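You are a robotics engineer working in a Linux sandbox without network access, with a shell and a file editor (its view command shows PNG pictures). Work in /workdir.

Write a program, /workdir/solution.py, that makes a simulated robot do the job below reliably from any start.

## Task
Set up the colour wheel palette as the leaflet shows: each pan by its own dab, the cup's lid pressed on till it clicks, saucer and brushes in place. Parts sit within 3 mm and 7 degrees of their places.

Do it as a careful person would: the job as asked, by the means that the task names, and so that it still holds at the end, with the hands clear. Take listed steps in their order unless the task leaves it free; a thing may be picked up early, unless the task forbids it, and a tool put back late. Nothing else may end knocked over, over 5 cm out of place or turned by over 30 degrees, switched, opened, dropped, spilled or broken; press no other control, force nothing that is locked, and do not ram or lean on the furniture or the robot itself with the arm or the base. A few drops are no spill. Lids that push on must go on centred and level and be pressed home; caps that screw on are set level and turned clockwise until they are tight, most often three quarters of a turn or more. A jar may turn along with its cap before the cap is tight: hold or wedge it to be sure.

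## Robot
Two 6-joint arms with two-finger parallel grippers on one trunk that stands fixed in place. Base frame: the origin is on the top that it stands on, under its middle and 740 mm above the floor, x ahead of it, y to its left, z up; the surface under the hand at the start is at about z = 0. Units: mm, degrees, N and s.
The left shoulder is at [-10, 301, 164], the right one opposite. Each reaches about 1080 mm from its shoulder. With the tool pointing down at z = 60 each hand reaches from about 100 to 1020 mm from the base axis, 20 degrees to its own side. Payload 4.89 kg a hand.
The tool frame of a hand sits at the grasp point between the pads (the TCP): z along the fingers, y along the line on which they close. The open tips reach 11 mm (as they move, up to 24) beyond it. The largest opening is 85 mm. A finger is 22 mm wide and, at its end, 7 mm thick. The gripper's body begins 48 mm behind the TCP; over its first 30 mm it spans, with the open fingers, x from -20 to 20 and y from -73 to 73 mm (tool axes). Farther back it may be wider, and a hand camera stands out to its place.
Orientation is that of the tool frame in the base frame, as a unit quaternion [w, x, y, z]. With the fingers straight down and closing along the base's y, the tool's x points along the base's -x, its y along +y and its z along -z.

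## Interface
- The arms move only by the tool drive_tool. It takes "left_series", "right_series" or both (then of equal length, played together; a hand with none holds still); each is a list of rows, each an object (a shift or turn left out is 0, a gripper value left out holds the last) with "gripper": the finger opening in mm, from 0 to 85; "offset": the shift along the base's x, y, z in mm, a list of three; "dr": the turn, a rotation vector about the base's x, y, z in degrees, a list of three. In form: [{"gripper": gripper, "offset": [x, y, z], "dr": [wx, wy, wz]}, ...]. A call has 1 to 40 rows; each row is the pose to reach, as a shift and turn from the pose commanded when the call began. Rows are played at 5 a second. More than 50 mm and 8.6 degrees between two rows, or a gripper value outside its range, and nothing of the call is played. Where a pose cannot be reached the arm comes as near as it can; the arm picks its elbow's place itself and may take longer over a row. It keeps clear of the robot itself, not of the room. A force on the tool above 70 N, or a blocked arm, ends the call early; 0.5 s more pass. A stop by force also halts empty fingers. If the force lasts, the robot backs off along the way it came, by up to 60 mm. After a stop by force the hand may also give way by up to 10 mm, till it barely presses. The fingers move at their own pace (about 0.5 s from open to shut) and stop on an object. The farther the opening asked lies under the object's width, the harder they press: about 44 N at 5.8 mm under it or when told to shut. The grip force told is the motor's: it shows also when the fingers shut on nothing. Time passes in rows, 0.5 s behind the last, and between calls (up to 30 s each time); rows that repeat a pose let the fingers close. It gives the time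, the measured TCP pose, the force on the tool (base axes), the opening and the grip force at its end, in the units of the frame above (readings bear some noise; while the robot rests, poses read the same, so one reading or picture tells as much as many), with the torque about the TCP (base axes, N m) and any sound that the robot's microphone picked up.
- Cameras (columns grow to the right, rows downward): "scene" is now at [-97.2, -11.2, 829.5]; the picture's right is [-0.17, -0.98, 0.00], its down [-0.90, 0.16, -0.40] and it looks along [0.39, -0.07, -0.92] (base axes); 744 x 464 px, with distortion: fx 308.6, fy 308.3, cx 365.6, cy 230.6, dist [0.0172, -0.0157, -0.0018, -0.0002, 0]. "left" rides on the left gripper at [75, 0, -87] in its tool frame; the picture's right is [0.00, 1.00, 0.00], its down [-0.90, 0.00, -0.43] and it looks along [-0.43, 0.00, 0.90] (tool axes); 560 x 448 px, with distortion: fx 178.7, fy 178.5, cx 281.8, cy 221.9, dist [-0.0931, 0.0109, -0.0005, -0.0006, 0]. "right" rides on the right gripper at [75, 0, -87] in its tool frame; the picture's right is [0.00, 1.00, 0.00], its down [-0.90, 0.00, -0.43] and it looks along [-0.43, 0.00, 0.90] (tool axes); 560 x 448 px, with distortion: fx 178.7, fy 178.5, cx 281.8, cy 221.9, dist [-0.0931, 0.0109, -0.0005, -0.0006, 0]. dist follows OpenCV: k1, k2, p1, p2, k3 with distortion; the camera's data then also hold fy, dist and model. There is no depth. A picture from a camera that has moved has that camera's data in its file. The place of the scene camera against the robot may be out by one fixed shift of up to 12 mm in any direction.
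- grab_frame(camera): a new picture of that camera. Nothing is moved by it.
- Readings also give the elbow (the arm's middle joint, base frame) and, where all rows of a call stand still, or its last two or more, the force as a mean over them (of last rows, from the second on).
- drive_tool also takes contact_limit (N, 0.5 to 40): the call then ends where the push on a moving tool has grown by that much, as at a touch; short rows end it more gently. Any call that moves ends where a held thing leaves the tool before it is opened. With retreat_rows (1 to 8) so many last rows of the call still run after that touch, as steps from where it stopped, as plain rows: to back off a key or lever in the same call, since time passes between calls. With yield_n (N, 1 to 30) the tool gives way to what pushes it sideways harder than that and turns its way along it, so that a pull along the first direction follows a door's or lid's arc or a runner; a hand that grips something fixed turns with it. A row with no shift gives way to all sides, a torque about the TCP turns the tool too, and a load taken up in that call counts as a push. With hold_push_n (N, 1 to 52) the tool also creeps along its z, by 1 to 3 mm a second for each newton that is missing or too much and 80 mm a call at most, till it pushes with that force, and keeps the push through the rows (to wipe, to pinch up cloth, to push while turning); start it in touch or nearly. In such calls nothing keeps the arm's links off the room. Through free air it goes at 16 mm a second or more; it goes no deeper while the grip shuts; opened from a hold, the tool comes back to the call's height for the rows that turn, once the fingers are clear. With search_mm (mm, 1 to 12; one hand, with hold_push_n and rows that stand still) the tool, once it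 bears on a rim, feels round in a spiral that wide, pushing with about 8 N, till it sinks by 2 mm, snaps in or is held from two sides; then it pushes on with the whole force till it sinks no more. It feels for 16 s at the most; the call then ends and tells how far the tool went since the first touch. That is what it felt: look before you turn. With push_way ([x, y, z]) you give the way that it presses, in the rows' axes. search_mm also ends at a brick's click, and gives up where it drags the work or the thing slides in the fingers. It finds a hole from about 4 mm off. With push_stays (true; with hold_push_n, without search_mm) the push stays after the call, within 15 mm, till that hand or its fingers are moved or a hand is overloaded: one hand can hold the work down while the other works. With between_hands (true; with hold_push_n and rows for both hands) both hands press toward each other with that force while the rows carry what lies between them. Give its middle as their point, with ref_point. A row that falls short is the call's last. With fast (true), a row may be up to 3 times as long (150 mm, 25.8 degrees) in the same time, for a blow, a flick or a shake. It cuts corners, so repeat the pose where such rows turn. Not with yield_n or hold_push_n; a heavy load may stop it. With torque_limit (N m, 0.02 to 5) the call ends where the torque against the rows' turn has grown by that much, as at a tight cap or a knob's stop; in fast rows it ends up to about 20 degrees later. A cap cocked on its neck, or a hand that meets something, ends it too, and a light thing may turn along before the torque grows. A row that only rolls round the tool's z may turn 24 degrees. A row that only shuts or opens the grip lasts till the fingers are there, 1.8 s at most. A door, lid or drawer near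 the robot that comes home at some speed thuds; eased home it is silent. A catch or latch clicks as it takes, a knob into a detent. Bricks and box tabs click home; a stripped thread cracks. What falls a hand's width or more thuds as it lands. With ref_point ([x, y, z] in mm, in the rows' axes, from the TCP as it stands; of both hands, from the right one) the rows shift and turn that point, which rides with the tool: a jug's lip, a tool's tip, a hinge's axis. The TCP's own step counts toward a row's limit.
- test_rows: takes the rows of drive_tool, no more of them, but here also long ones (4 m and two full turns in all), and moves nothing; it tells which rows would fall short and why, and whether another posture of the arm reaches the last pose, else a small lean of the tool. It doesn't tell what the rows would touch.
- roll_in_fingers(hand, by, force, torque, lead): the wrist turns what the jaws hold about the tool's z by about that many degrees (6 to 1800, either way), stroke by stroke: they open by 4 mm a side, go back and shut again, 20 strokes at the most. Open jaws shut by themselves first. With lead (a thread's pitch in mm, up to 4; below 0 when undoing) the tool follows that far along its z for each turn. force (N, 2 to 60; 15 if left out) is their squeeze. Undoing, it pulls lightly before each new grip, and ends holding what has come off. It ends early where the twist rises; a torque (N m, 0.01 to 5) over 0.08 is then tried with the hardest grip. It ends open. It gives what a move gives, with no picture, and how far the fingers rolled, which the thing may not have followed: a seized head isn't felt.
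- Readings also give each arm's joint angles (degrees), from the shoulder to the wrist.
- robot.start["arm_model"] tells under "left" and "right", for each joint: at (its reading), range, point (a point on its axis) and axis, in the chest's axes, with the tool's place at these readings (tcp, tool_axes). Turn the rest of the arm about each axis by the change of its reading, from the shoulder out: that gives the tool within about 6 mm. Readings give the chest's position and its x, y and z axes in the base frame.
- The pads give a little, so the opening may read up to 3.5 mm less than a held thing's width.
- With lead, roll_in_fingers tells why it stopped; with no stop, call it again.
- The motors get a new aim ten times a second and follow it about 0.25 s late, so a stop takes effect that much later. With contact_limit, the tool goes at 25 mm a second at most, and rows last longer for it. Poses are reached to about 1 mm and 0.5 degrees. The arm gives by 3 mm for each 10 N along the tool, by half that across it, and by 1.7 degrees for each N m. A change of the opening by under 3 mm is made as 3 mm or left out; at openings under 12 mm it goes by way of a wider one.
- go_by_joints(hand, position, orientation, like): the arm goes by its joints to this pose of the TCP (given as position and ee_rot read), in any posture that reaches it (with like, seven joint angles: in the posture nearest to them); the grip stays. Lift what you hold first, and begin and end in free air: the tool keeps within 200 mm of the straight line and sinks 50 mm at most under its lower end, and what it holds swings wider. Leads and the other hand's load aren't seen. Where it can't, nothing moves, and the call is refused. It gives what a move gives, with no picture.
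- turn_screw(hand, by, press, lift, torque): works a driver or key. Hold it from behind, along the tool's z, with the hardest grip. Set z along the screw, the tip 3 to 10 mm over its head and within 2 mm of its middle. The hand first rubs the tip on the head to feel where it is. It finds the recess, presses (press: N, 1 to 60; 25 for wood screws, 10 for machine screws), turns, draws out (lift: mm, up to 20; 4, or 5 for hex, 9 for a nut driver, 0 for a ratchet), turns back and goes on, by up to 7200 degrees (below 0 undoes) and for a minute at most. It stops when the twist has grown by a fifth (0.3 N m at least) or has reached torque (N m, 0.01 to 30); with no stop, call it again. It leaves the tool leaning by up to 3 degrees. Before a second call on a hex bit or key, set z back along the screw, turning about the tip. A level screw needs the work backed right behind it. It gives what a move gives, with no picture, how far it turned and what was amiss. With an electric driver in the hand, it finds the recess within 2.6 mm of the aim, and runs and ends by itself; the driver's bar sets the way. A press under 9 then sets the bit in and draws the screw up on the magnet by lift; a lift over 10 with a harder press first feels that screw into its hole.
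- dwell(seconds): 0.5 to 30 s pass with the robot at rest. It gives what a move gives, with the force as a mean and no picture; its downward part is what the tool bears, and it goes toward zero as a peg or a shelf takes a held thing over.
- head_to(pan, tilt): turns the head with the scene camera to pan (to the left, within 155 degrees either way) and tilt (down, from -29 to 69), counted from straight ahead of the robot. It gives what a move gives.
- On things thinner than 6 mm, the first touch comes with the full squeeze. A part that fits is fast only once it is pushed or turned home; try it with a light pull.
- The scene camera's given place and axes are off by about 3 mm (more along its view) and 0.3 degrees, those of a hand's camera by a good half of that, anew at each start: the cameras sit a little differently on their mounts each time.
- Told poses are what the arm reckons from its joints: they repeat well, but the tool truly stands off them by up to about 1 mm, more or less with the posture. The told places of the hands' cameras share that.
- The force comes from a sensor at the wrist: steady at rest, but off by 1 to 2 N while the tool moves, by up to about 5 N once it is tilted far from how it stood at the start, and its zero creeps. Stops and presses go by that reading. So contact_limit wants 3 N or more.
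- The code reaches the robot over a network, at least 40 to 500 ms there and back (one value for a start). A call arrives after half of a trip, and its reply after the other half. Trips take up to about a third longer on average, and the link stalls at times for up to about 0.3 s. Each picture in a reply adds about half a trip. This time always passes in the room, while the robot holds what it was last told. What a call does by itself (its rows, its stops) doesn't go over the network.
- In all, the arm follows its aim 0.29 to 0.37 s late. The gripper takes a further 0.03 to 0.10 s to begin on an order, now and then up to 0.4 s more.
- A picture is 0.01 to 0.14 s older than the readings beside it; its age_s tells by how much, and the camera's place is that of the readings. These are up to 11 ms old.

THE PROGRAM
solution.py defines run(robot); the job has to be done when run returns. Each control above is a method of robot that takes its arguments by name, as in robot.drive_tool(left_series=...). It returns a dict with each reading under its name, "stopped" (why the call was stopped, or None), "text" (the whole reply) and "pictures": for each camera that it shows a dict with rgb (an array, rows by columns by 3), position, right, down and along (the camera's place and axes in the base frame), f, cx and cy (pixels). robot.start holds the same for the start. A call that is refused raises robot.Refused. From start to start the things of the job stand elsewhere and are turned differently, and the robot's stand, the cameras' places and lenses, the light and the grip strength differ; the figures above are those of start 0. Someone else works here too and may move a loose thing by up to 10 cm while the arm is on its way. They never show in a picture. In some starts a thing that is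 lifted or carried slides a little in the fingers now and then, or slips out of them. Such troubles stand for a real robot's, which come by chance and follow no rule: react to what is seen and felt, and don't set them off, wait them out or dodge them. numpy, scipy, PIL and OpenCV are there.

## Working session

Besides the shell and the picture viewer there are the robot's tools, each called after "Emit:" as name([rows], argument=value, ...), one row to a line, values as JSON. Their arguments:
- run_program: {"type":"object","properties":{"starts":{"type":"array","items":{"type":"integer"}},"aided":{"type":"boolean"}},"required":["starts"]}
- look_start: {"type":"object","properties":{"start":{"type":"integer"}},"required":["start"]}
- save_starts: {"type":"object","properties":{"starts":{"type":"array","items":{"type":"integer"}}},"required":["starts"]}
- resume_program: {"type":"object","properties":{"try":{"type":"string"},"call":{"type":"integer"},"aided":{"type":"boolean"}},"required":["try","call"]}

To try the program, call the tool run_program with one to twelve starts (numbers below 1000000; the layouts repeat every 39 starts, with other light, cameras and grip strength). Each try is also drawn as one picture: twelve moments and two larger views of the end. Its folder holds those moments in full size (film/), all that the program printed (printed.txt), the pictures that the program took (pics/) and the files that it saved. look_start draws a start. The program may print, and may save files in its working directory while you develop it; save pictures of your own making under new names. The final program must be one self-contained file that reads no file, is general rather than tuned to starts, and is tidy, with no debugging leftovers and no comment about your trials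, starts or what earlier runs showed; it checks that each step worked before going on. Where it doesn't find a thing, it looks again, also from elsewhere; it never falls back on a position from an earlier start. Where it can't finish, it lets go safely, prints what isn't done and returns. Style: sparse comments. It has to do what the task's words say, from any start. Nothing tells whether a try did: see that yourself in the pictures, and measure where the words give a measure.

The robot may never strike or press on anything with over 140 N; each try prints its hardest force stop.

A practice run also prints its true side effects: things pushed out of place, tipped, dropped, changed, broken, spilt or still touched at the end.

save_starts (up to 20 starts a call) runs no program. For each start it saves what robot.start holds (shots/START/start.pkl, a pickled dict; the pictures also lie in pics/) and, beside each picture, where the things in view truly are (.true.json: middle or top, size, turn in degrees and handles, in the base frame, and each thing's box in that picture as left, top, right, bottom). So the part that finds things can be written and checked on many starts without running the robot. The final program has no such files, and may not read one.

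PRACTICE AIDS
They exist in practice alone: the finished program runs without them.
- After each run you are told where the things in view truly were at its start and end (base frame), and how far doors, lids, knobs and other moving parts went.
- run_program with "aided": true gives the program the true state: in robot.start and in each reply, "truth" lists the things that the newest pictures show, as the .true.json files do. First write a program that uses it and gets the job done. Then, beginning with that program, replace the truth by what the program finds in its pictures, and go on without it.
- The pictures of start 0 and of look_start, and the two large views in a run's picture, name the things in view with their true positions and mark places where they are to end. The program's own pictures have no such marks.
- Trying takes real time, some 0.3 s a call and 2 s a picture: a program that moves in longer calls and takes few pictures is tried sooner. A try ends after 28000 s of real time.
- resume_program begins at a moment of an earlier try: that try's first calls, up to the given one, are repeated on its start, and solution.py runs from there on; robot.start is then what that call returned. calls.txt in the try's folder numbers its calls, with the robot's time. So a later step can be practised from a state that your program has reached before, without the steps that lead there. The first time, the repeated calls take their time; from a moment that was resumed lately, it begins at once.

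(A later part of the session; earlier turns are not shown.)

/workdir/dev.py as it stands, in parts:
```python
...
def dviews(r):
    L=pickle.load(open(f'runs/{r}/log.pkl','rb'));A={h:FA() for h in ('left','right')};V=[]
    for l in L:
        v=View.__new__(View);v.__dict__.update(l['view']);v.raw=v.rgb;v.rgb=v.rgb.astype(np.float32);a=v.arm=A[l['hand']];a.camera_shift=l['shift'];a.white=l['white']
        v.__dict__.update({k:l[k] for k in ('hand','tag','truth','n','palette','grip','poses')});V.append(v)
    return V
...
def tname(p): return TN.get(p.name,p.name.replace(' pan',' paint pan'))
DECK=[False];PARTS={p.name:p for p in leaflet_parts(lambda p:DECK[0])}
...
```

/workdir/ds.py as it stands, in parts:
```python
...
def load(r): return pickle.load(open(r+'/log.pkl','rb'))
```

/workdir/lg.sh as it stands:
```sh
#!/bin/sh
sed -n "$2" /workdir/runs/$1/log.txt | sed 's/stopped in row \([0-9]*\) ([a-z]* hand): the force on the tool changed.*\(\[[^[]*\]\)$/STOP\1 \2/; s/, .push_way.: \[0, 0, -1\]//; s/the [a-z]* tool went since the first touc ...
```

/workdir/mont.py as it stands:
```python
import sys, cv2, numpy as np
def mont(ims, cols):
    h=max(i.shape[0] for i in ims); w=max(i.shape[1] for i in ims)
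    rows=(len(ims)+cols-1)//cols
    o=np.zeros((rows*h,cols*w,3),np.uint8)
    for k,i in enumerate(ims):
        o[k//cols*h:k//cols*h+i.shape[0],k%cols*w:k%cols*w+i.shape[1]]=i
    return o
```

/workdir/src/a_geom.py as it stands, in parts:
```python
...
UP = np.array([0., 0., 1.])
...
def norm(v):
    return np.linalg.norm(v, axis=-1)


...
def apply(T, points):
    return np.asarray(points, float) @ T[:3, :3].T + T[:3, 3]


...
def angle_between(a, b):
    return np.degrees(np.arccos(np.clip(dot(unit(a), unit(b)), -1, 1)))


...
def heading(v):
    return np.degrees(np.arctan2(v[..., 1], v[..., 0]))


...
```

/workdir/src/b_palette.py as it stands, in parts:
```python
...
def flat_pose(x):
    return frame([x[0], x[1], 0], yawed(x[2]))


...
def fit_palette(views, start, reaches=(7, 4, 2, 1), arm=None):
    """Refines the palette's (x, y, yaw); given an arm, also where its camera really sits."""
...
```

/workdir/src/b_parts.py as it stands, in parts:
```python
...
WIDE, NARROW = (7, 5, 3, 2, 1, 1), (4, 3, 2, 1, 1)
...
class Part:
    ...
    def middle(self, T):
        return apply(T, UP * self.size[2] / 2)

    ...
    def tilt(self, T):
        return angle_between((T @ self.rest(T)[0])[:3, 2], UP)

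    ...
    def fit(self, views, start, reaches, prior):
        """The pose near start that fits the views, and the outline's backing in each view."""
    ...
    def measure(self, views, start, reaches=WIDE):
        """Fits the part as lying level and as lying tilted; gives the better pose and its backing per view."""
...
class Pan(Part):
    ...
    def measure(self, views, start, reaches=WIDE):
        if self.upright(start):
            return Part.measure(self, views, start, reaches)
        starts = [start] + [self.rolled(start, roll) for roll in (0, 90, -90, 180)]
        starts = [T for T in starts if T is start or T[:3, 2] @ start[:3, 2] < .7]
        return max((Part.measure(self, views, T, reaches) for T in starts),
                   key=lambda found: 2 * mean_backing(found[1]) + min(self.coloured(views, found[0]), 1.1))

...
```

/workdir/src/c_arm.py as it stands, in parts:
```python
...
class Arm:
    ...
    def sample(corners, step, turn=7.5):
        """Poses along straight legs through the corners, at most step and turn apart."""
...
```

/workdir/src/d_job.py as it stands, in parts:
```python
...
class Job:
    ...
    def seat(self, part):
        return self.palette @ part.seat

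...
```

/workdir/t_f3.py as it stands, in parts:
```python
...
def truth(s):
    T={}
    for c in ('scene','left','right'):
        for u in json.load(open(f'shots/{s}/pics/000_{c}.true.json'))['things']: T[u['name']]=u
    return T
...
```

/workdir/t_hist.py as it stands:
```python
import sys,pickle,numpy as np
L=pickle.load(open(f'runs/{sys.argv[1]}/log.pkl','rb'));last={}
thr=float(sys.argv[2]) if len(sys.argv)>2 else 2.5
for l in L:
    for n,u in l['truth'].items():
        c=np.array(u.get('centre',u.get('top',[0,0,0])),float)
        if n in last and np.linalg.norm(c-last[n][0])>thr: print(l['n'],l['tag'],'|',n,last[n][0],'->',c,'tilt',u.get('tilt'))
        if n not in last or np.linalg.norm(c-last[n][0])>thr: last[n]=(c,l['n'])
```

```bash
cd /workdir; for s in 42 44 50 96 101 67 70 75; do grep -h "NOT SEATED\|FINAL" runs/021_start$s/log.txt | sed "s/^/$s/" | cut -c1-150; done; grep -c "EXAM ok" runs/021*/log.txt | tr '\n' ' '; echo; n=$(grep -n "reach.*teal" runs/021_start101/log.txt | tail -1 | cut -d: -f1); ./lg.sh 021_start101 "$((n)),$((n+12))p" 150; grep "teal" runs/021_start101/log.txt | tail -4 | cut -c1-150;  python3 t_hist.py 021_start101 1.5 | grep teal
```

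```text
42 441.8   !!NOT SEATED beige pan [ 0.7  0.  -7.3] [293.2  23.4   9.7] t0 err [  2.2  -2.6 -10.3] y-0 truetilt 12 [46. 72.] 0.89
42 490.9   !!NOT SEATED beige pan [-1.   3.   1.8] [290.5  27.5  18.8] t14 err [-0.5  1.5 -1.2] y0 truetilt 12 [69. 75.] 1.05
50 223.9   !!NOT SEATED yellow pan [ 0.6 -0.1  2. ] [ 391.1 -119.7   19. ] t10 err [ 1.1 -0.7  2. ] y-0 truetilt 0 [72. 72.] 1.03
101 505.1   !!NOT SEATED teal pan [ 0.4 -1.3  3.3] [236.1 -34.6  20.3] t16 err [0.1 0.4 0.3] y0 truetilt 21 [69. 83.] 1.26
101 855.3 FINAL off teal pan [235.3 -33.2  17. ] t0 err [-0.7  1.8 -3. ] y-1 truetilt 21
67 346.9   !!NOT SEATED beige pan [ 1.1 -0.4 -2.9] [198.2 -67.2  14.1] t6 err [ 1.2 -1.2 -2.9] y1 truetilt 0 [38. 72.] 1.22
runs/021_start101/log.txt:1 runs/021_start42/log.txt:0 runs/021_start44/log.txt:0 runs/021_start50/log.txt:2 runs/021_start67/log.txt:1 runs/021_start70/log.txt:0 runs/021_start75/log.txt:1 runs/021_start96/log.txt:1 
 463.6 reach #275 teal pan right [ 217.4 -315.5   37.6 -102.1  -19.6    4.2] slant 20 34.0 True
 463.6   obs [ 216.7 -319.1   14.6] t5 err [-0.3  0.9  0.6] y-0 truetilt 0 b [86. 88.] c 1.12
 466.7    #279 {'contact_limit': 6} z 40.8 F [-0.6, 0.2, 1.3] o 46.4
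 471.4   picked 34.1 20.8 [ 5.9  0.4 33.8]
 474.8   in hand [ 6.2  0.4 34. ] [239.9 -32.7  45.2] t1 err [-0.1  1.3  0.2] y-0 truetilt 5 pal [310.5 -32.3 -90.4]
 476.8    #287 {'contact_limit': 4} z 47.8 F [-0.8, 0.3, 1.7] o 34.1  row 8 :  []
 479.1    #288 {'contact_limit': 7} z 45.5 F [-0.4, 1.0, 4.3] o 33.2  row 6 :  []
 481.0    #289 {'hold_push_n': 8, 'search_mm': 4} z 45.7 F [-3.6, 1.4, 8.0] o 32.8 None ['went: [-3.2, -1.2, -0.3]']
 498.5   home [-2.3 -1.5  2.9]
 500.4    #291 {'contact_limit': 15} z 69.7 F [-1.0, 0.4, 1.3] o 41.1
 502.4   ?seat teal pan [ 0.2 -1.4 -0. ] 2 0.56 1.25 [235.6 -33.2  17. ] t0 err [-0.4  1.8 -3. ] y-1 truetilt 21
 505.1   !!NOT SEATED teal pan [ 0.4 -1.3  3.3] [236.1 -34.6  20.3] t16 err [0.1 0.4 0.3] y0 truetilt 21 [69. 83.] 1.26
 511.9   SEATED teal pan [ 0.   0.2 -0. ] 1 0.76 1.01 [237.1 -33.9  17. ] t0 err [ 1.1  1.1 -3. ] y-1 truetilt 21
 505.1   !!NOT SEATED teal pan [ 0.4 -1.3  3.3] [236.1 -34.6  20.3] t16 err [0.1 0.4 0.3] y0 truetilt 21 [69. 83.] 1.26
 511.9   SEATED teal pan [ 0.   0.2 -0. ] 1 0.76 1.01 [237.1 -33.9  17. ] t0 err [ 1.1  1.1 -3. ] y-1 truetilt 21
 846.7   SEATED teal pan [-0.5  1.2 -0. ] 0 0.76 1.25 [235.3 -33.2  17. ] t0 err [-0.7  1.8 -3. ] y-1 truetilt 21
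 855.3 FINAL off teal pan [235.3 -33.2  17. ] t0 err [-0.7  1.8 -3. ] y-1 truetilt 21
285 insert teal pan | teal paint pan [ 217. -320.   14.] -> [240. -34.  45.] tilt 5
292 confirm teal pan | colour wheel palette [311. -19.  18.] -> [308. -20.  18.] tilt 0
292 confirm teal pan | blue paint pan [248. -67.  17.] -> [246. -69.  17.] tilt 0
292 confirm teal pan | orange paint pan [374. -67.  17.] -> [371. -67.  17.] tilt 0
292 confirm teal pan | green paint pan [249.   5.  17.] -> [246.   3.  17.] tilt 0
292 confirm teal pan | pink paint pan [ 311. -104.   17.] -> [ 309. -104.   17.] tilt 0
292 confirm teal pan | red paint pan [347. -93.  17.] -> [345. -93.  17.] tilt 0
292 confirm teal pan | teal paint pan [240. -34.  45.] -> [236. -35.  20.] tilt 21
292 confirm teal pan | yellow paint pan [382. -32.  17.] -> [380. -32.  17.] tilt 0
292 confirm teal pan | purple paint pan [275. -94.  17.] -> [273. -95.  17.] tilt 0
292 confirm teal pan | beige paint pan [275.  30.  17.] -> [272.  30.  17.] tilt 0
```

```bash
cd /workdir; cat > t_seat.py <<'E'
from dev import *
from multiprocessing import Pool
DECK[0]=True
def one(r):
    V=dviews(r[5:]);out=[]
    for name,p in PARTS.items():
        if not isinstance(p,Pan): continue
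        for c in [v for v in V if v.tag=='confirm '+name]:
            u=c.truth[tname(p)];S=c.palette@p.seat;m=p.middle(S)
            if norm(m-u['centre'])>6: continue
            O=[v for v in V if v.n>c.n and norm(v.origin-m)<230 and v.sample(apply(S,p.solid))[1].all() and v.grip is None and angle_between(v.origin-m,UP)<50
               and norm(np.array(v.truth[tname(p)]['centre'])-u['centre'])<1.1 and v.truth[tname(p)]['tilt']==u['tilt'] and angle_between(v.origin-m,c.origin-m)>25 and v.hand==c.hand]
            O=sorted(O,key=lambda v:norm(v.origin-m))
            for k in (1,2):
                if len(O)<k: continue
                W=[c]+O[:k];x,_=fit_palette(W,np.r_[c.palette[:2,3],heading(c.palette[:3,0])]);S=flat_pose(x)@p.seat
                T,b=p.measure(W,S);F,bf=p.fit(W,S,WIDE,lambda T:np.r_[(p.middle(T)[2]-17)/8,T[:2,2]/.7])
                G,bg=p.fit(W,S,NARROW,lambda T:np.r_[(T[2,3]-S[2,3])*3,T[:2,2]*150])
                out.append((r[5:],name,k,u['tilt'],*(p.middle(T)-p.middle(S)),p.tilt(T),(p.middle(F)-p.middle(S))[2],p.tilt(F),np.concatenate(bf).mean(),np.concatenate(bg).mean(),norm((G-S)[:2,3])))
    return out
if __name__=='__main__':
    with Pool(2) as P: R=sum(P.map(one,sorted(glob.glob('runs/019_*')+glob.glob('runs/021_*'))),[])
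    pickle.dump(R,open('tmp/seat.pkl','wb'))
E
OMP_NUM_THREADS=1 python3 t_seat.py; cat > t1.py <<'E'
from dev import *
R=pickle.load(open('tmp/seat.pkl','rb'))
for k in (1,2):
    A=np.array([r[3:] for r in R if r[2]==k and r[3]<3]);print(k,len(A))
    for n,a in (('xy',np.hypot(A[:,1],A[:,2])),('dz',A[:,3]),('tilt',A[:,4]),('fdz',A[:,5]),('ftilt',A[:,6]),('bf-bg',A[:,7]-A[:,8]),('gxy',A[:,9])): print('  ',n,np.percentile(a,[0,2,50,90,98,100]))
for r in R:
    if r[3]>=3 or r[6]>1.5 or r[7]>6: print(r[:4],np.array(r[4:]))
E
python3 t1.py
```

```text
1 151
   xy [0.04 0.09 0.53 1.02 1.79 2.67]
   dz [-3.66 -2.32  0.12  1.02  1.47  2.09]
   tilt [ 0.    0.01  0.13  4.49  9.75 11.09]
   fdz [-3.66 -1.86  0.16  1.28  2.09  2.57]
   ftilt [ 0.21  0.32  2.75  6.85 10.39 11.09]
   bf-bg [-0.07 -0.04  0.03  0.09  0.13  0.18]
   gxy [0.01 0.1  0.49 0.84 1.29 1.73]
2 107
   xy [0.13 0.14 0.51 1.04 1.7  1.79]
   dz [-1.26 -1.    0.02  0.62  1.22  1.99]
   tilt [0.01 0.02 0.15 3.39 8.23 9.58]
   fdz [-1.68 -1.02  0.06  0.84  1.41  1.99]
   ftilt [ 0.14  0.32  2.44  4.64  9.47 13.68]
   bf-bg [-0.15 -0.02  0.02  0.05  0.09  0.11]
   gxy [0.07 0.09 0.5  0.83 1.14 1.93]
('019_start48', 'green pan', 1, 12) [-0.56 -2.58  2.97 10.84  2.97 10.84  0.87  0.61  2.57]
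('019_start49', 'grey pan', 1, 0) [ 0.95 -1.03  1.41 10.25  1.41 10.25  0.79  0.78  0.89]
('019_start55', 'grey pan', 1, 0) [ 0.5  -0.07  0.78 10.48  0.78 10.48  0.68  0.52  0.9 ]
('019_start57', 'purple pan', 2, 0) [1.76 0.29 1.99 6.63 1.99 6.63 0.67 0.57 1.49]
('019_start57', 'brown pan', 1, 0) [-0.47  1.61  1.75  9.73  1.75  9.73  0.63  0.52  1.73]
('019_start57', 'brown pan', 2, 0) [-0.35  1.69  1.84  9.58  1.84  9.58  0.63  0.52  1.93]
('019_start62', 'green pan', 1, 0) [-0.17 -0.5   0.24  6.36  0.24  6.36  0.75  0.68  0.19]
('019_start62', 'green pan', 2, 0) [-0.4  -0.18 -0.04  8.3  -0.04  8.3   0.61  0.53  0.63]
('021_start101', 'yellow pan', 1, 0) [-0.88 -1.56  1.27  6.81  1.27  6.81  0.79  0.7   1.03]
('021_start101', 'teal pan', 1, 21) [ 0.11 -2.15  3.14 21.87  3.14 21.87  0.79  0.44  0.96]
('021_start101', 'teal pan', 2, 21) [ 0.22 -1.65  3.03 18.26  3.03 18.26  0.72  0.54  0.6 ]
('021_start42', 'beige pan', 1, 12) [ 0.67  0.01 -7.32  0.07 -3.62 16.92  0.62  0.64  2.14]
('021_start42', 'beige pan', 1, 12) [-1.    3.    1.76 13.68  1.76 13.68  0.72  0.49  0.65]
('021_start42', 'beige pan', 2, 12) [-1.04  2.93  2.32 12.25  2.32 12.25  0.68  0.44  2.07]
('021_start50', 'yellow pan', 1, 0) [ 0.61  0.09  2.09 11.09  2.09 11.09  0.71  0.64  0.64]
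('021_start50', 'brown pan', 1, 0) [ 1.23  0.16 -0.1   9.75 -0.1   9.75  0.7   0.6   0.56]
('021_start70', 'beige pan', 1, 0) [-1.08 -0.93  1.71  0.09  1.66  1.81  0.76  0.67  1.24]
('021_start75', 'orange pan', 1, 0) [ 0.01 -1.12  0.18  6.54  0.18  6.54  0.84  0.75  0.69]
('021_start75', 'orange pan', 2, 0) [-0.04 -1.31  0.3   7.73  0.3   7.73  0.75  0.67  0.73]
('021_start96', 'beige pan', 1, 0) [-0.19 -1.01 -0.24  9.21 -0.24  9.21  0.61  0.56  0.44]
('021_start96', 'brown pan', 1, 0) [-0.45  0.31 -0.21  6.56 -0.21  6.56  0.81  0.75  0.61]
('021_start96', 'brown pan', 2, 0) [-0.47  0.66 -0.27  8.64 -0.27  8.64  0.73  0.68  0.46]
```

```bash
cd /workdir && ls && wc -l src/*.py && cat build.sh mk.sh ed.py lg.sh
```

```text
__pycache__
an_reach.py
base.py
build.sh
cam.py
dev.py
ds.py
ed.py
fit0.py
fit_reach.py
fit_reach2.py
kin0.py
lg.sh
lib.py
mk.sh
mont.py
pics
runs
shots
solution.py
src
start0
t1.py
t2.py
t_bind.py
t_br.py
t_br2.py
t_col.py
t_col2.py
t_colfit.py
t_colplot.py
t_colstat.py
t_dim.py
t_f3.py
t_fall.py
t_feas.py
t_feas2.py
t_fit.py
t_fit2.py
t_fit3.py
t_hist.py
t_id.py
t_lid.py
t_pal.py
t_pan.py
t_pan2.py
t_pan3.py
t_pan4.py
t_round.py
t_seat.py
t_show.py
t_show2.py
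t_side.py
t_spot.py
t_st.py
tmp
tr.py
v1.py
v2.py
  153 src/a_geom.py
   77 src/b_palette.py
  467 src/b_parts.py
  157 src/b_view.py
  206 src/c_arm.py
  581 src/d_job.py
   82 src/x_collect.py
   94 src/x_dev.py
   45 src/x_drop.py
 1862 total
#!/bin/sh
cd /workdir/src; cat a_geom.py b_view.py b_palette.py b_parts.py c_arm.py d_job.py > ../solution.py
[ "$1" = dev ] && cat x_dev.py >> ../solution.py
python3 -m py_compile ../solution.py
#!/bin/sh
# mk.sh ONLY DROP
cd /workdir; ./build.sh dev; python3 - "$1" "$2" <<'E'
import sys
s=open('solution.py').read().replace("ONLY=[];DROP={}",f"ONLY={sys.argv[1] or '[]'};DROP={sys.argv[2] or '{}'}").replace("print(f'{what}: {trouble}')","print(f'{what}: {str(trouble)[:32]}')")
open('solution.py','w').write(s)
E
python3 -m py_compile solution.py
C,D,P,PA,V,G,X=['src/'+f+'.py' for f in ('c_arm','d_job','b_parts','b_palette','b_view','a_geom','x_dev')]
def sub(f,a,b):
    s=open(f).read();assert s.count(a)==1,(f,s.count(a),a);open(f,'w').write(s.replace(a,b))
def between(f,a,b,new):
    s=open(f).read();i=s.index(a);j=s.index(b,i+1) if b else len(s);open(f,'w').write(s[:i]+new+s[j:])
#!/bin/sh
sed -n "$2" /workdir/runs/$1/log.txt | sed 's/stopped in row \([0-9]*\) ([a-z]* hand): the force on the tool changed.*\(\[[^[]*\]\)$/STOP\1 \2/; s/, .push_way.: \[0, 0, -1\]//; s/the [a-z]* tool went since the first touch/went/; s/ None \[\]//' | cut -c1-${3:-190}
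```

```bash
cd /workdir && cat src/d_job.py
```

```text
# ---------------------------------------------------------------- the job

def back(T, distance):
    return T @ frame(-distance * UP)


class Region:
    """A patch of the table, or the palette's deck, with the views that show it."""

    def __init__(self, views, middle, half, deck):
        self.views, self.middle, self.half, self.deck = views, middle, half, deck
        self.ground = PALETTE_TOP - 3 if deck else MAT - 2

    def area(self, step):
        return [middle + np.arange(-half, half, step) for middle, half in zip(self.middle, self.half)]


class Job:
    def __init__(self, robot):
        self.robot, self.state = robot, robot.start
        self.arms = [Arm(self, 'left', 1), Arm(self, 'right', -1)]
        self.parts = leaflet_parts(self.on_deck)
        self.cup, self.lid = (next(part for part in self.parts if part.name == name) for name in ('cup', 'lid'))
        self.palette, self.middle_y, self.surveys, self.clicked = None, 0., 0, False
        self.holders = []

    # ------------------------------------------------------------ the room

    def furniture_distance(self, p):
        """Distance to the leaflet behind the palette, the back wall, the side panel and the table."""
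        x, y, z = p[..., 0], p[..., 1] - self.middle_y, p[..., 2]
        leaflet = np.max([(440 + .55 * z - x) * .87, z - 285, abs(y) - 310], 0)
        return np.min([leaflet, 700 - x, np.max([545 - y, z - 240, 190 - x], 0), z], 0)

    def deck(self):
        return [block(apply(self.palette, (x, 0, 0)), PALETTE_TOP, radius)
                for x, radius in ((0, 110), (-136, 31), (95, 45))]

    def blocks(self, skip=None, deck=True):
        found = [block(apply(self.palette, (123.6, y, 0)), SOCKET_TOP, 13) for y in (-33.1, 33.1)]
        if not self.surveys:
            found += [block((300, self.middle_y + y), 150, 0, (170, 150)) for y in (-330, 330)]
        for part in self.parts:
            if part is not skip and part.pose is not None and all(part is not arm.held for arm in self.arms):
                found += part.blocks()
                if part.lost and isinstance(part, Brush):
                    found.append(block(self.seat(part)[:3, 3], 150, 10))
        return found + self.holders + self.deck() * deck

    def on_deck(self, p):
        return block_distance(p * [1, 1, 0], self.deck()) < 0

    def seat(self, part):
        return self.palette @ part.seat

    def rise(self):
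        """Lifts hands that start low, perhaps behind the leaflet, straight up."""
        for arm in self.arms:
            if arm.pose[2, 3] < 335 and arm.line(shifted(arm.pose, (340 - arm.pose[2, 3]) * UP), 30):
                raise Trouble('the hand cannot rise')

    def park(self, arm):
        goal = tool_pose([370, self.middle_y + arm.side * 400, 220, 90 * arm.side, 0, 0])
        if arm.off(goal)[0] > 5:
            arm.travel(goal, None if arm.held else 85.)

    # ------------------------------------------------------------ finding things

    def place_palette(self, views, start, reaches=(7, 4, 2, 1)):
        x, backing = fit_palette(views, start, reaches)
        if len(backing) > 50 and backing.mean() > .42:
            self.palette = flat_pose(x)
            return True
        return False

    def palette_coords(self):
        return np.r_[self.palette[:2, 3], heading(self.palette[:3, 0])]

    def find_palette(self):
        pictures = self.robot.start['pictures']
        views = [View(pictures['scene'])] + [View(pictures[arm.name], arm) for arm in self.arms]
        for pan, tilt in ((0, 66), (20, 60), (-20, 60), (None, None)):
            score, x = max((spot_palette(view) for view in views), key=lambda found: found[0])
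            if score > .5:
                self.palette, self.middle_y = flat_pose(x), x[1]
                return
            if pan is not None:
                self.state = self.robot.head_to(pan=pan, tilt=tilt)
                views = [View(self.robot.grab_frame(camera='scene')['pictures']['scene'])]
        raise Trouble('the palette is not in sight')

    def track_palette(self, arm, view):
        """Updates the palette's pose from the view; returns False if that took a look from elsewhere."""
        if self.place_palette([view], self.palette_coords()):
            return True
        for variant in range(3):
            score, x = spot_palette(view)
            if score > .5 and self.place_palette([view], x):
                return variant == 0
            arm.travel(shifted(self.lookout(arm, variant), 60 * UP))
            view = arm.look()
        raise Trouble('the palette is not in sight')

    def lookout(self, arm, variant=0):
        x, y, yaw = ((375, 250, 0), (400, 330, -25), (350, 160, 30), (400, 480, 60))[variant]
        return tool_pose([x, self.middle_y + arm.side * y, 220, yaw * arm.side, 0, 0])

    def circle_palette(self, arm):
        """Views of the palette from three sides, as far as the arm gets there."""
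        views = []
        tall = self.surveys and any((part.done or part.lost) and isinstance(part, Brush) for part in self.parts)
        for yaw in arm.side * np.array([60, -30, -120]):
            place = self.palette[:3, 3] + yawed(yaw)[:, 0] * 60 + UP * (205 if tall else 125)
            try:
                arm.travel(tool_pose([*place, yaw, 0, 0]), 85.)
                views.append(arm.look())
            except NoWay:
                continue
        return views

    def calibrate(self, arm):
        """Learns from the palette where the hand's camera really sits and what its colour cast is."""
        views = self.circle_palette(arm)
        if len(views) > 1:
            x, backing = fit_palette(views, self.palette_coords(), (7, 4, 2, 1, 1), arm)
            if backing.mean() > .42 and norm(x[4:]) < 7:
                arm.camera_shift, self.palette = x[4:], flat_pose(x)
            arm.white = white_balance(views, self.palette)

    def overlook(self, arm, variant, with_deck):
        """Looks at the arm's side of the table, and perhaps the palette's deck; leaves the arm parked."""
        self.park(arm.other)
        arm.travel(self.lookout(arm, variant), 85.)
        views, regions, outer = [arm.look()], [], variant == 3
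        if not outer:
            self.track_palette(arm, views[0])
        if not self.surveys:
            self.middle_y = self.palette[1, 3]
            self.calibrate(arm)
        elif with_deck:
            regions.append(Region(self.circle_palette(arm), self.palette[:2, 3], (175, 175), True))
        self.park(arm)
        middle = (315, self.middle_y + arm.side * (600 if outer else 260))
        return [r for r in regions if r.views] + [Region(views + [arm.look()], middle, (255, 300), False)]

    def survey(self, arms, variant=0):
        """Looks over those arms' sides for the lost parts and for the loose ones believed to be there."""
        regions = [region for arm in arms for region in self.overlook(arm, variant, arm is arms[0])]
        self.surveys += 1
        wanted = [part for part in self.parts
                  if not part.done and (part.lost or (variant == 0 and self.arms_for(part)[0] in arms))]
        for part in wanted:
            part.lost = True
        for part in wanted:
            if not isinstance(part, Pan):
                self.find_by_colour(part, regions)
        self.find_pans([part for part in wanted if isinstance(part, Pan)], regions)
        for part in wanted:
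            if part.lost:
                self.find_fallen(part, regions)

    def candidates(self, regions, spot, count):
        """The best places from spot in each region at which a lost part could be, as (score, pose, views)."""
        known = STAND + [b for part in self.parts if not part.lost for b in part.blocks()]
        for region in regions:
            found = []
            for score, T in sorted(spot(region.views, region.area, region.ground), key=lambda f: -f[0]):
                p = apply(T, 8 * UP) * [1, 1, 0]
                inside = block_distance(p, self.deck())
                if (block_distance(p, known) > 4 and self.furniture_distance(p + 10 * UP - [25, 0, 0]) > 5
                        and (inside < 12 if region.deck else inside > -6)):
                    found.append((score, T, region.views))
            yield from found[:count]

    def find_by_colour(self, part, regions):
        for score, T, views in sorted(self.candidates(regions, part.spot, 6), key=lambda f: -f[0]):
            if score > .55:
                T, backing = part.measure(views, T)
                if np.nanmax(np.r_[backing, 0]) > .35 and part.coloured(views, T) > .45 and not part.doubted(T):
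                    return part.found(T, views)

    def find_pans(self, pans, regions):
        def spot(views, area, ground):
            return [(score, shifted(T, -17 * UP)) for score, T in spot_rectangles(views, *area(1.25), ground + 17, (16, 10))]

        if not pans:
            return
        found, costs = [], []
        for score, start, views in self.candidates(regions, spot, 14):
            T, backing = pans[0].measure(views, start)
            middle, looks = pans[0].middle(T), pans[0].looks(views, T)
            doubt = 5 * max(1.4 - score - np.nan_to_num(backing).max(), 0) + max(abs(middle[2] - start[2, 3] - 8) - 6, 0) / 2
            if pans[0].upright(T) and all(norm(middle - pans[0].middle(other)) > 14 for other, _ in found):
                found.append((T, views))
                costs.append([pan.unlike(looks, T) + doubt + 9 * pan.doubted(T) for pan in pans])
        costs = np.vstack(costs + [np.full((len(pans), len(pans)), 4.)])
        for k, n in zip(*linear_sum_assignment(costs)):
            if k < len(found):
                pans[n].found(*found[k])

    def find_fallen(self, part, regions):
        best = 1.3
        for score, T, views in self.candidates(regions, part.spot_fallen, 4):
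            T, backing = part.measure(views, T)
            rating = score / 2 + mean_backing(backing) + part.coloured(views, T) / 2
            if rating > best and part.coloured(views, T) > .5 and not part.doubted(T):
                best = rating
                part.found(T, views)

    def arms_for(self, part):
        """Both arms, the one on the part's side first."""
        left = part.pose is None or part.pose[1, 3] > self.middle_y
        return self.arms if left else self.arms[::-1]

    def search(self, part):
        for variant in range(4):
            self.survey(self.arms_for(part)[:1] if variant == 0 else self.arms, variant)
            if part.lost and variant == 0 and isinstance(part, Brush):
                before = part.pose
                self.inspect(part)
                part.pose = before if part.lost else part.pose
            if not part.lost:
                return
            part.misses = part.misses[:len(part.misses) * (variant == 0)]
        raise NoWay('not found')

    def look_across(self, arm, part, tool):
        """A view of the part from another side than the one from which the camera sees it at that tool pose."""
        middle = part.middle(part.pose)
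        yaw, top = arm.coords(tool)[3], middle[2] + part.rest(part.pose)[1][2] / 2
        turn, ahead, aside, up = (a.ravel() for a in np.meshgrid(
            range(-120, 121, 30), (-20, 30, 80), (-60, 0, 60), (65, 115)))
        turned = yawed(yaw + turn)
        poses = frame(middle * [1, 1, 0] + (turned @ np.c_[ahead, aside, top + up][..., None])[..., 0], turned @ DOWN)
        rays, first = (poses @ CAMERA)[:, :3] - middle, (tool @ CAMERA)[:3] - middle
        slant = angle_between(rays, UP)
        cost = (np.maximum(45 - angle_between(rays, first), 0) / 8 + abs(turn) / 90 + norm(rays) / 60
                + np.maximum(slant - 30, 0) / 8 + np.maximum(part.least_slant - slant, 0))
        room = arm.clearance(poses, self.blocks(), max(arm.width, 40))
        for k in [k for k in np.argsort(cost) if room[k] > 12][:4]:
            try:
                arm.travel(poses[k], max(arm.width, 40))
                return [arm.look()]
            except NoWay:
                continue
        return []

    def observe(self, part, views):
        """Measures the part again; the newest view must show it about where it was believed to be."""
        T, backing = part.measure(views, part.pose)
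        sunk = (WELL_FLOOR if self.on_deck(T[:3, 3]) else 0) - 1 - part.lowest(T)
        if not (backing[-1] > .33 and part.coloured(views[-1:], T) > .5 and sunk < 6):
            part.missed()
            raise Trouble('it is not where it was')
        part.pose = shifted(T, max(sunk, 0) * UP)

    # ------------------------------------------------------------ choosing a grip

    def seat_poses(self, arm, part, grip, width):
        """The tool poses that put the held part in its place, as (room, pose)."""
        poses = self.seat(part) @ frame(R=yawed(np.array(part.seat_turns, float))) @ grip
        blocks = self.blocks(part, deck=False)
        room = np.min([arm.clearance(T, blocks, width + 5, np.zeros((0, 4)))
                       for T in (poses, shifted(poses, (part.depth + 25) * UP))], 0)
        return list(zip(room, poses))

    def options(self, arm, part, level, direct):
        """The best few (grip, width, opening) for that arm; direct ones can also set the part in its place."""
        cost, grips, widths, openings, exact = part.grips(level)
        tools, blocks = part.pose @ grips, self.blocks(part, deck=False)
        room, lowest = np.zeros((2, len(tools)))
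        for opening in np.unique(openings):
            k = openings == opening
            room[k] = np.min([arm.clearance(back(tools[k], d), blocks, opening) for d in (0, part.above)], 0)
            tips = cuboid((-11, 11), (-opening / 2 - 3, opening / 2 + 3), [fingertip(widths[k][0] - 2)])
            lowest[k] = (tools[k, 2, :3] @ tips.T).min(1) + tools[k, 2, 3]
        floor = PALETTE_TOP if self.on_deck(part.pose[:3, 3]) else 0 if part.tilt(part.pose) < 5 else MAT - 1
        turn = norm(rotvec(tools[:, :3, :3] @ arm.pose[:3, :3].T))
        cost = cost + np.maximum(7 - room, 0) / 1.5 + turn / 70 + 1.2 * (lowest < MAT + .5)
        possible = (room > (1.5 if level else 3.5)) & (lowest > floor + .5) & (exact | (not direct))
        found = []
        for k in [k for k in np.argsort(cost) if possible[k]][:150]:
            seat_room = max(r for r, _ in self.seat_poses(arm, part, grips[k], widths[k])) if direct else 7
            if seat_room > 1.5:
                found.append((cost[k] + max(7 - seat_room, 0) / 1.5, k))
                if len(found) == 8:
                    break
        return [(grips[k], widths[k], openings[k]) for _, k in sorted(found)[:3]]

    def grip_choices(self, part):
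        """Yields (arm, grip, width, opening, direct), the most promising first."""
        near, far = self.arms_for(part)
        for arm, level, direct in ((near, 0, True), (near, 1, True), (near, 2, False), (near, 1, False),
                                   (far, 0, True), (far, 1, True), (near, 3, False), (far, 2, False)):
            self.park(arm.other)
            for option in self.options(arm, part, level, direct):
                yield (arm, *option, direct)
        part.lost = True
        raise NoWay('no grip can be reached')

    def reach_for(self, part):
        """Brings an open hand to just above the part."""
        for arm, grip, width, opening, direct in self.grip_choices(part):
            goal = part.pose @ grip
            try:
                arm.travel(back(goal, part.above), opening)
            except NoWay:
                continue
            if arm.reaches(np.array([back(goal, d) for d in np.linspace(part.above, 0, 4)])):
                return arm, grip, width, direct

    # ------------------------------------------------------------ handling

    def pick(self, part):
        """Takes the part up; returns the arm, and whether the grip will do to set the part in its place."""
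        arm, grip, *_ = next(self.grip_choices(part))
        views = self.look_across(arm, part, back(part.pose @ grip, part.above))
        if views:
            self.observe(part, part.views + views)
        for _ in range(4):
            arm, grip, width, direct = self.reach_for(part)
            views.append(arm.look())
            self.observe(part, views if len(views) > 1 else part.views + views)
            shift, turn = arm.off(back(part.pose @ grip, part.above))
            if shift < 4 and turn < 6:
                break
        else:
            part.lost = True
            raise Trouble('the looks at it do not agree')
        part.views, goal = views, part.pose @ grip
        arm.settle(back(goal, part.above - 4))
        arm.line(goal, 6, contact_limit=6)
        if arm.off(goal)[0] > 4.5:
            raise Trouble('the fingers met something')
        arm.fingers(width - part.squeeze)
        if not width - part.squeeze + .7 < arm.reading('opening') < width + 3:
            opening = arm.reading('opening')
            part.missed()
            arm.fingers(max(opening, width) + 10)
            raise Trouble(f'the grip missed ({opening} mm)')
        grip = inverse(part.pose) @ arm.pose
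        if isinstance(part, Brush):
            self.holders += part.holder()
        arm.take(part, grip)
        if arm.line(shifted(arm.pose, (part.depth + 22) * UP), 12):
            raise Trouble('stopped while lifting')
        arm.check_hold()
        return arm, direct

    def carry_over(self, arm, part):
        """Brings the part over its place and returns the turn about its axis with which it is to go in."""
        seats = self.seat_poses(arm, part, arm.grip, arm.width)
        costs = [max(7 - room, 0) / 1.5 + abs(arm.coords(T)[3] - arm.coords(arm.pose)[3]) / 90 for room, T in seats]
        for k in [k for k in np.argsort(costs) if seats[k][0] > 1][:5]:
            try:
                arm.travel(shifted(seats[k][1], (part.depth + 22) * UP))
            except NoWay:
                continue
            if arm.reaches(np.array([shifted(seats[k][1], d * UP) for d in (20, 10, 0)])):
                return frame(R=yawed(part.seat_turns[k]))
        raise NoWay('its place cannot be reached with this grip')

    def measure_in_hand(self, arm, view):
        """Corrects the grip by where the picture shows the held part."""
        part, tool = arm.held, view.tool
        start = tool @ inverse(arm.grip)
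        play, swivel, reaches = [4, .5, .7], [.5, 2, .5], NARROW
        if isinstance(part, Brush):
            if angle_between(start[:3, 2], -tool[:3, 2]) < 24:
                return
            play, swivel, reaches = [.3, .3, .3], [.5, 8, .5], (10, *WIDE)

        def prior(T):
            shift = (part.middle(T) - part.middle(start)) @ tool[:3, :3]
            return np.r_[shift / play, rotvec(T[:3, :3] @ start[:3, :3].T) @ tool[:3, :3] / swivel]

        T, backing = part.fit([view], start, reaches, prior)
        if len(backing[0]) > 8 and backing[0].mean() > .45:
            arm.take(part, inverse(T) @ tool)

    def insert(self, arm, part):
        turn = self.carry_over(arm, part)
        view = arm.look()
        if not self.track_palette(arm, view):
            turn = self.carry_over(arm, part)
        for spiral in (4, 8):
            arm.check_hold()
            self.measure_in_hand(arm, view)
            goal = self.seat(part) @ turn @ arm.grip
            arm.settle(shifted(goal, (part.depth + 6) * UP))
            if self.lower(arm, part, goal, spiral):
                return
            arm.line(shifted(goal, (part.depth + 22) * UP))
            view = arm.look()
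            self.place_palette([view], self.palette_coords())
        raise Trouble('it does not go in')

    def lower(self, arm, part, goal, spiral):
        """Lowers the held part by touch; where it bears on a rim, feels round for the way in."""
        def is_in(slack):
            return arm.pose[2, 3] < goal[2, 3] + part.depth * slack or (part is self.lid and self.clicked)

        for force in part.pushes:
            arm.line(shifted(arm.pose, (goal[2, 3] - 4 - arm.pose[2, 3]) * UP), 1.5, contact_limit=force)
            arm.check_hold()
            if is_in(.55 if part is self.lid else .3):
                return True
        arm.drive([{'offset': [0, 0, 0]}] * 2, hold_push_n=8, search_mm=spiral, push_way=[0, 0, -1])
        return is_in(.55)

    def withdraw(self, arm, part):
        """Opens the fingers and backs away from the part."""
        arm.let_go(arm.width + 7)
        arm.line(back(arm.pose, part.above + 4), 12, contact_limit=15)

    def press_lid(self, arm):
        """Presses on the lid with both fingertips."""
        width = 32.
        top = apply(self.seat(self.lid), UP * (self.lid.size[2] + fingertip(width)))
        goal = tool_pose([*top, arm.coords(arm.pose)[3], 0, 0])
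        arm.line(shifted(goal, 16 * UP))
        arm.fingers(width)
        arm.line(shifted(goal, -4 * UP), 1.5, contact_limit=4)
        arm.line(shifted(arm.pose, -18 * UP), 1., contact_limit=36)
        arm.line(shifted(goal, 20 * UP))
        arm.fingers(65)

    def set_aside(self, arm):
        """Puts the held part down on free table, as nearly upright as the hand can."""
        part, blocks = arm.held, self.blocks()
        yaw, lean = (a.ravel() for a in np.meshgrid(range(-180, 180, 30), range(-70, 71, 5)))
        lying = frame(R=yawed(yaw) @ rotation(np.outer(lean, [0, 1, 0])) @ DOWN) @ inverse(arm.grip)
        cost = np.array([part.awkward(T) for T in lying]) + abs(lean) / 20
        lying[:, :3, 3] = [-part.middle(T) * [1, 1, 0] - part.lowest(T) * UP + T[:3, 3] for T in lying]
        spots = [np.array([x, self.middle_y + arm.side * y, 0]) for x in (490, 540) for y in (390, 440)]
        for spot in sorted(spots, key=lambda p: -min(block_distance(p, blocks), 70))[:3]:
            tools = shifted(lying, spot) @ arm.grip
            room = arm.clearance(shifted(tools, 7 * UP), blocks, arm.width + 7, np.zeros((0, 4)))
            total = cost + np.maximum(14 - room, 0) / 4 + norm(rotvec(tools[:, :3, :3] @ arm.pose[:3, :3].T)) / 90
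            for k in [k for k in np.argsort(total) if room[k] > 3.5][:4]:
                try:
                    arm.travel(shifted(tools[k], 22 * UP))
                except NoWay:
                    continue
                arm.line(shifted(tools[k], -4 * UP), 1.5, contact_limit=4)
                self.withdraw(arm, part)
                part.pose = part.levelled(part.pose)
                part.pose = shifted(part.pose, (spot[2] - part.lowest(part.pose)) * UP)
                return
        raise Trouble('there is nowhere to put it down')

    def at_seat(self, part, view):
        """A quick check: does this one view agree closely with the part being in its place?"""
        seat = self.seat(part)
        T, backing = part.fit([view], seat, NARROW, lambda T: np.r_[T[2, 3] - seat[2, 3], T[:2, 2] * 50] * 3)
        return (len(backing[0]) > 8 and backing[0].mean() > .5 and norm((T - seat)[:2, 3]) < part.play / 1.8
                and part.twist(T, seat) < 4 and part.coloured([view], T) > .5)

    def examine(self, part, views):
        """Measures the part near its place from several sides, and notes whether it is in it."""
        seat = self.seat(part)
        T, backing = part.measure(views, seat)
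        part.lost = not (np.nanmax(np.r_[backing, 0]) > .33 and part.coloured(views, T) > .5)
        part.done = (not part.lost and norm(part.middle(T) - part.middle(seat)) < part.play
                     and part.tilt(T) < 7 and part.twist(T, seat) < 7)
        part.pose, part.views = (seat if part.done or part.lost else T), list(views)

    def confirm(self, arm, part):
        """Checks from where the hand is, and in doubt from a second side, that the part is in its place."""
        part.pose, views = self.seat(part), [arm.look()]
        self.place_palette(views, self.palette_coords())
        if self.at_seat(part, views[0]):
            part.done, part.lost = True, False
        else:
            views += self.look_across(arm, part, arm.pose)
            self.place_palette(views, self.palette_coords())
            self.examine(part, views)

    def inspect(self, part):
        """Brings a hand's camera close to the part's place and checks it."""
        part.pose = self.seat(part)
        for arm in self.arms_for(part):
            self.park(arm.other)
            if self.look_across(arm, part, arm.pose):
                return self.confirm(arm, part)

    def review(self):
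        """Looks all placed parts over once more."""
        arm = min(self.arms, key=lambda arm: norm((arm.pose - self.palette)[:2, 3]))
        self.park(arm.other)
        views = self.circle_palette(arm)
        if views:
            self.track_palette(arm, views[-1])
            self.place_palette(views, self.palette_coords())
        for part in self.parts:
            covered = part is self.cup and self.lid.done
            if part.done and not covered and not any(self.at_seat(part, view) for view in views):
                self.inspect(part)

    def place(self, part):
        """One try at bringing the part to its place, or a step nearer to it."""
        if part.lost:
            self.search(part)
        if part is not self.lid and norm(part.middle(part.pose) - part.middle(self.seat(part))) < 5:
            self.inspect(part)
        if part.done or part.lost:
            return
        arm, direct = self.pick(part)
        if not direct:
            return self.set_aside(arm)
        self.insert(arm, part)
        self.withdraw(arm, part)
        if part is self.lid and not self.clicked:
            self.press_lid(arm)
        self.confirm(arm, part)
        if part is self.lid and not self.clicked:
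            part.done = False
            raise Trouble('it did not click')

    def put_down(self, arm):
        try:
            self.set_aside(arm)
        except Trouble:
            if arm.held:
                arm.line(shifted(arm.pose, -(arm.held.lowest(arm.pose @ inverse(arm.grip)) + 3) * UP), 6, contact_limit=5)
                self.withdraw(arm, arm.held)

    def recover(self):
        """After a failed step: puts down what is held and gets the fingers clear."""
        for arm in self.arms:
            try:
                if arm.holds():
                    self.put_down(arm)
                elif arm.held:
                    arm.held.lost = True
                    arm.let_go(arm.width + 7)
                if arm.pose[2, 3] < 110:
                    arm.line(back(arm.pose, 40), contact_limit=15)
            except Trouble as trouble:
                print(f'{arm.name} hand: {trouble}')

    def attempt(self, what, step, *args):
        """Runs the step; returns what went wrong in it, if anything did."""
        try:
            step(*args)
        except (Trouble, ValueError, IndexError, cv2.error) as trouble:
            print(f'{what}: {trouble}')
            self.recover()
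            return trouble

    def wants_work(self, part):
        return not part.done and (part is not self.lid or (self.cup.done and not self.clicked))

    def persist(self, part):
        """Keeps trying to place the part, unless it turns out twice that it cannot be found or reached."""
        dead_ends = 0
        for _ in range(7):
            if self.wants_work(part) and dead_ends < 2:
                dead_ends += isinstance(self.attempt(part.name, self.place, part), NoWay)

    def work(self):
        self.find_palette()
        self.rise()
        all(self.attempt('survey', self.survey, self.arms, variant) for variant in range(3))
        for _ in range(3):
            for part in self.parts:
                self.persist(part)
            self.attempt('last look', self.review)
            if not any(self.wants_work(part) for part in self.parts):
                break
        for arm in self.arms:
            self.attempt(arm.name + ' hand', self.park, arm)


def run(robot):
    job = Job(robot)
    job.attempt('stopped', job.work)
    undone = [part.name for part in job.parts if not part.done]
    print('Not done: ' + ', '.join(undone) if undone else 'Everything is in its place.')
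```

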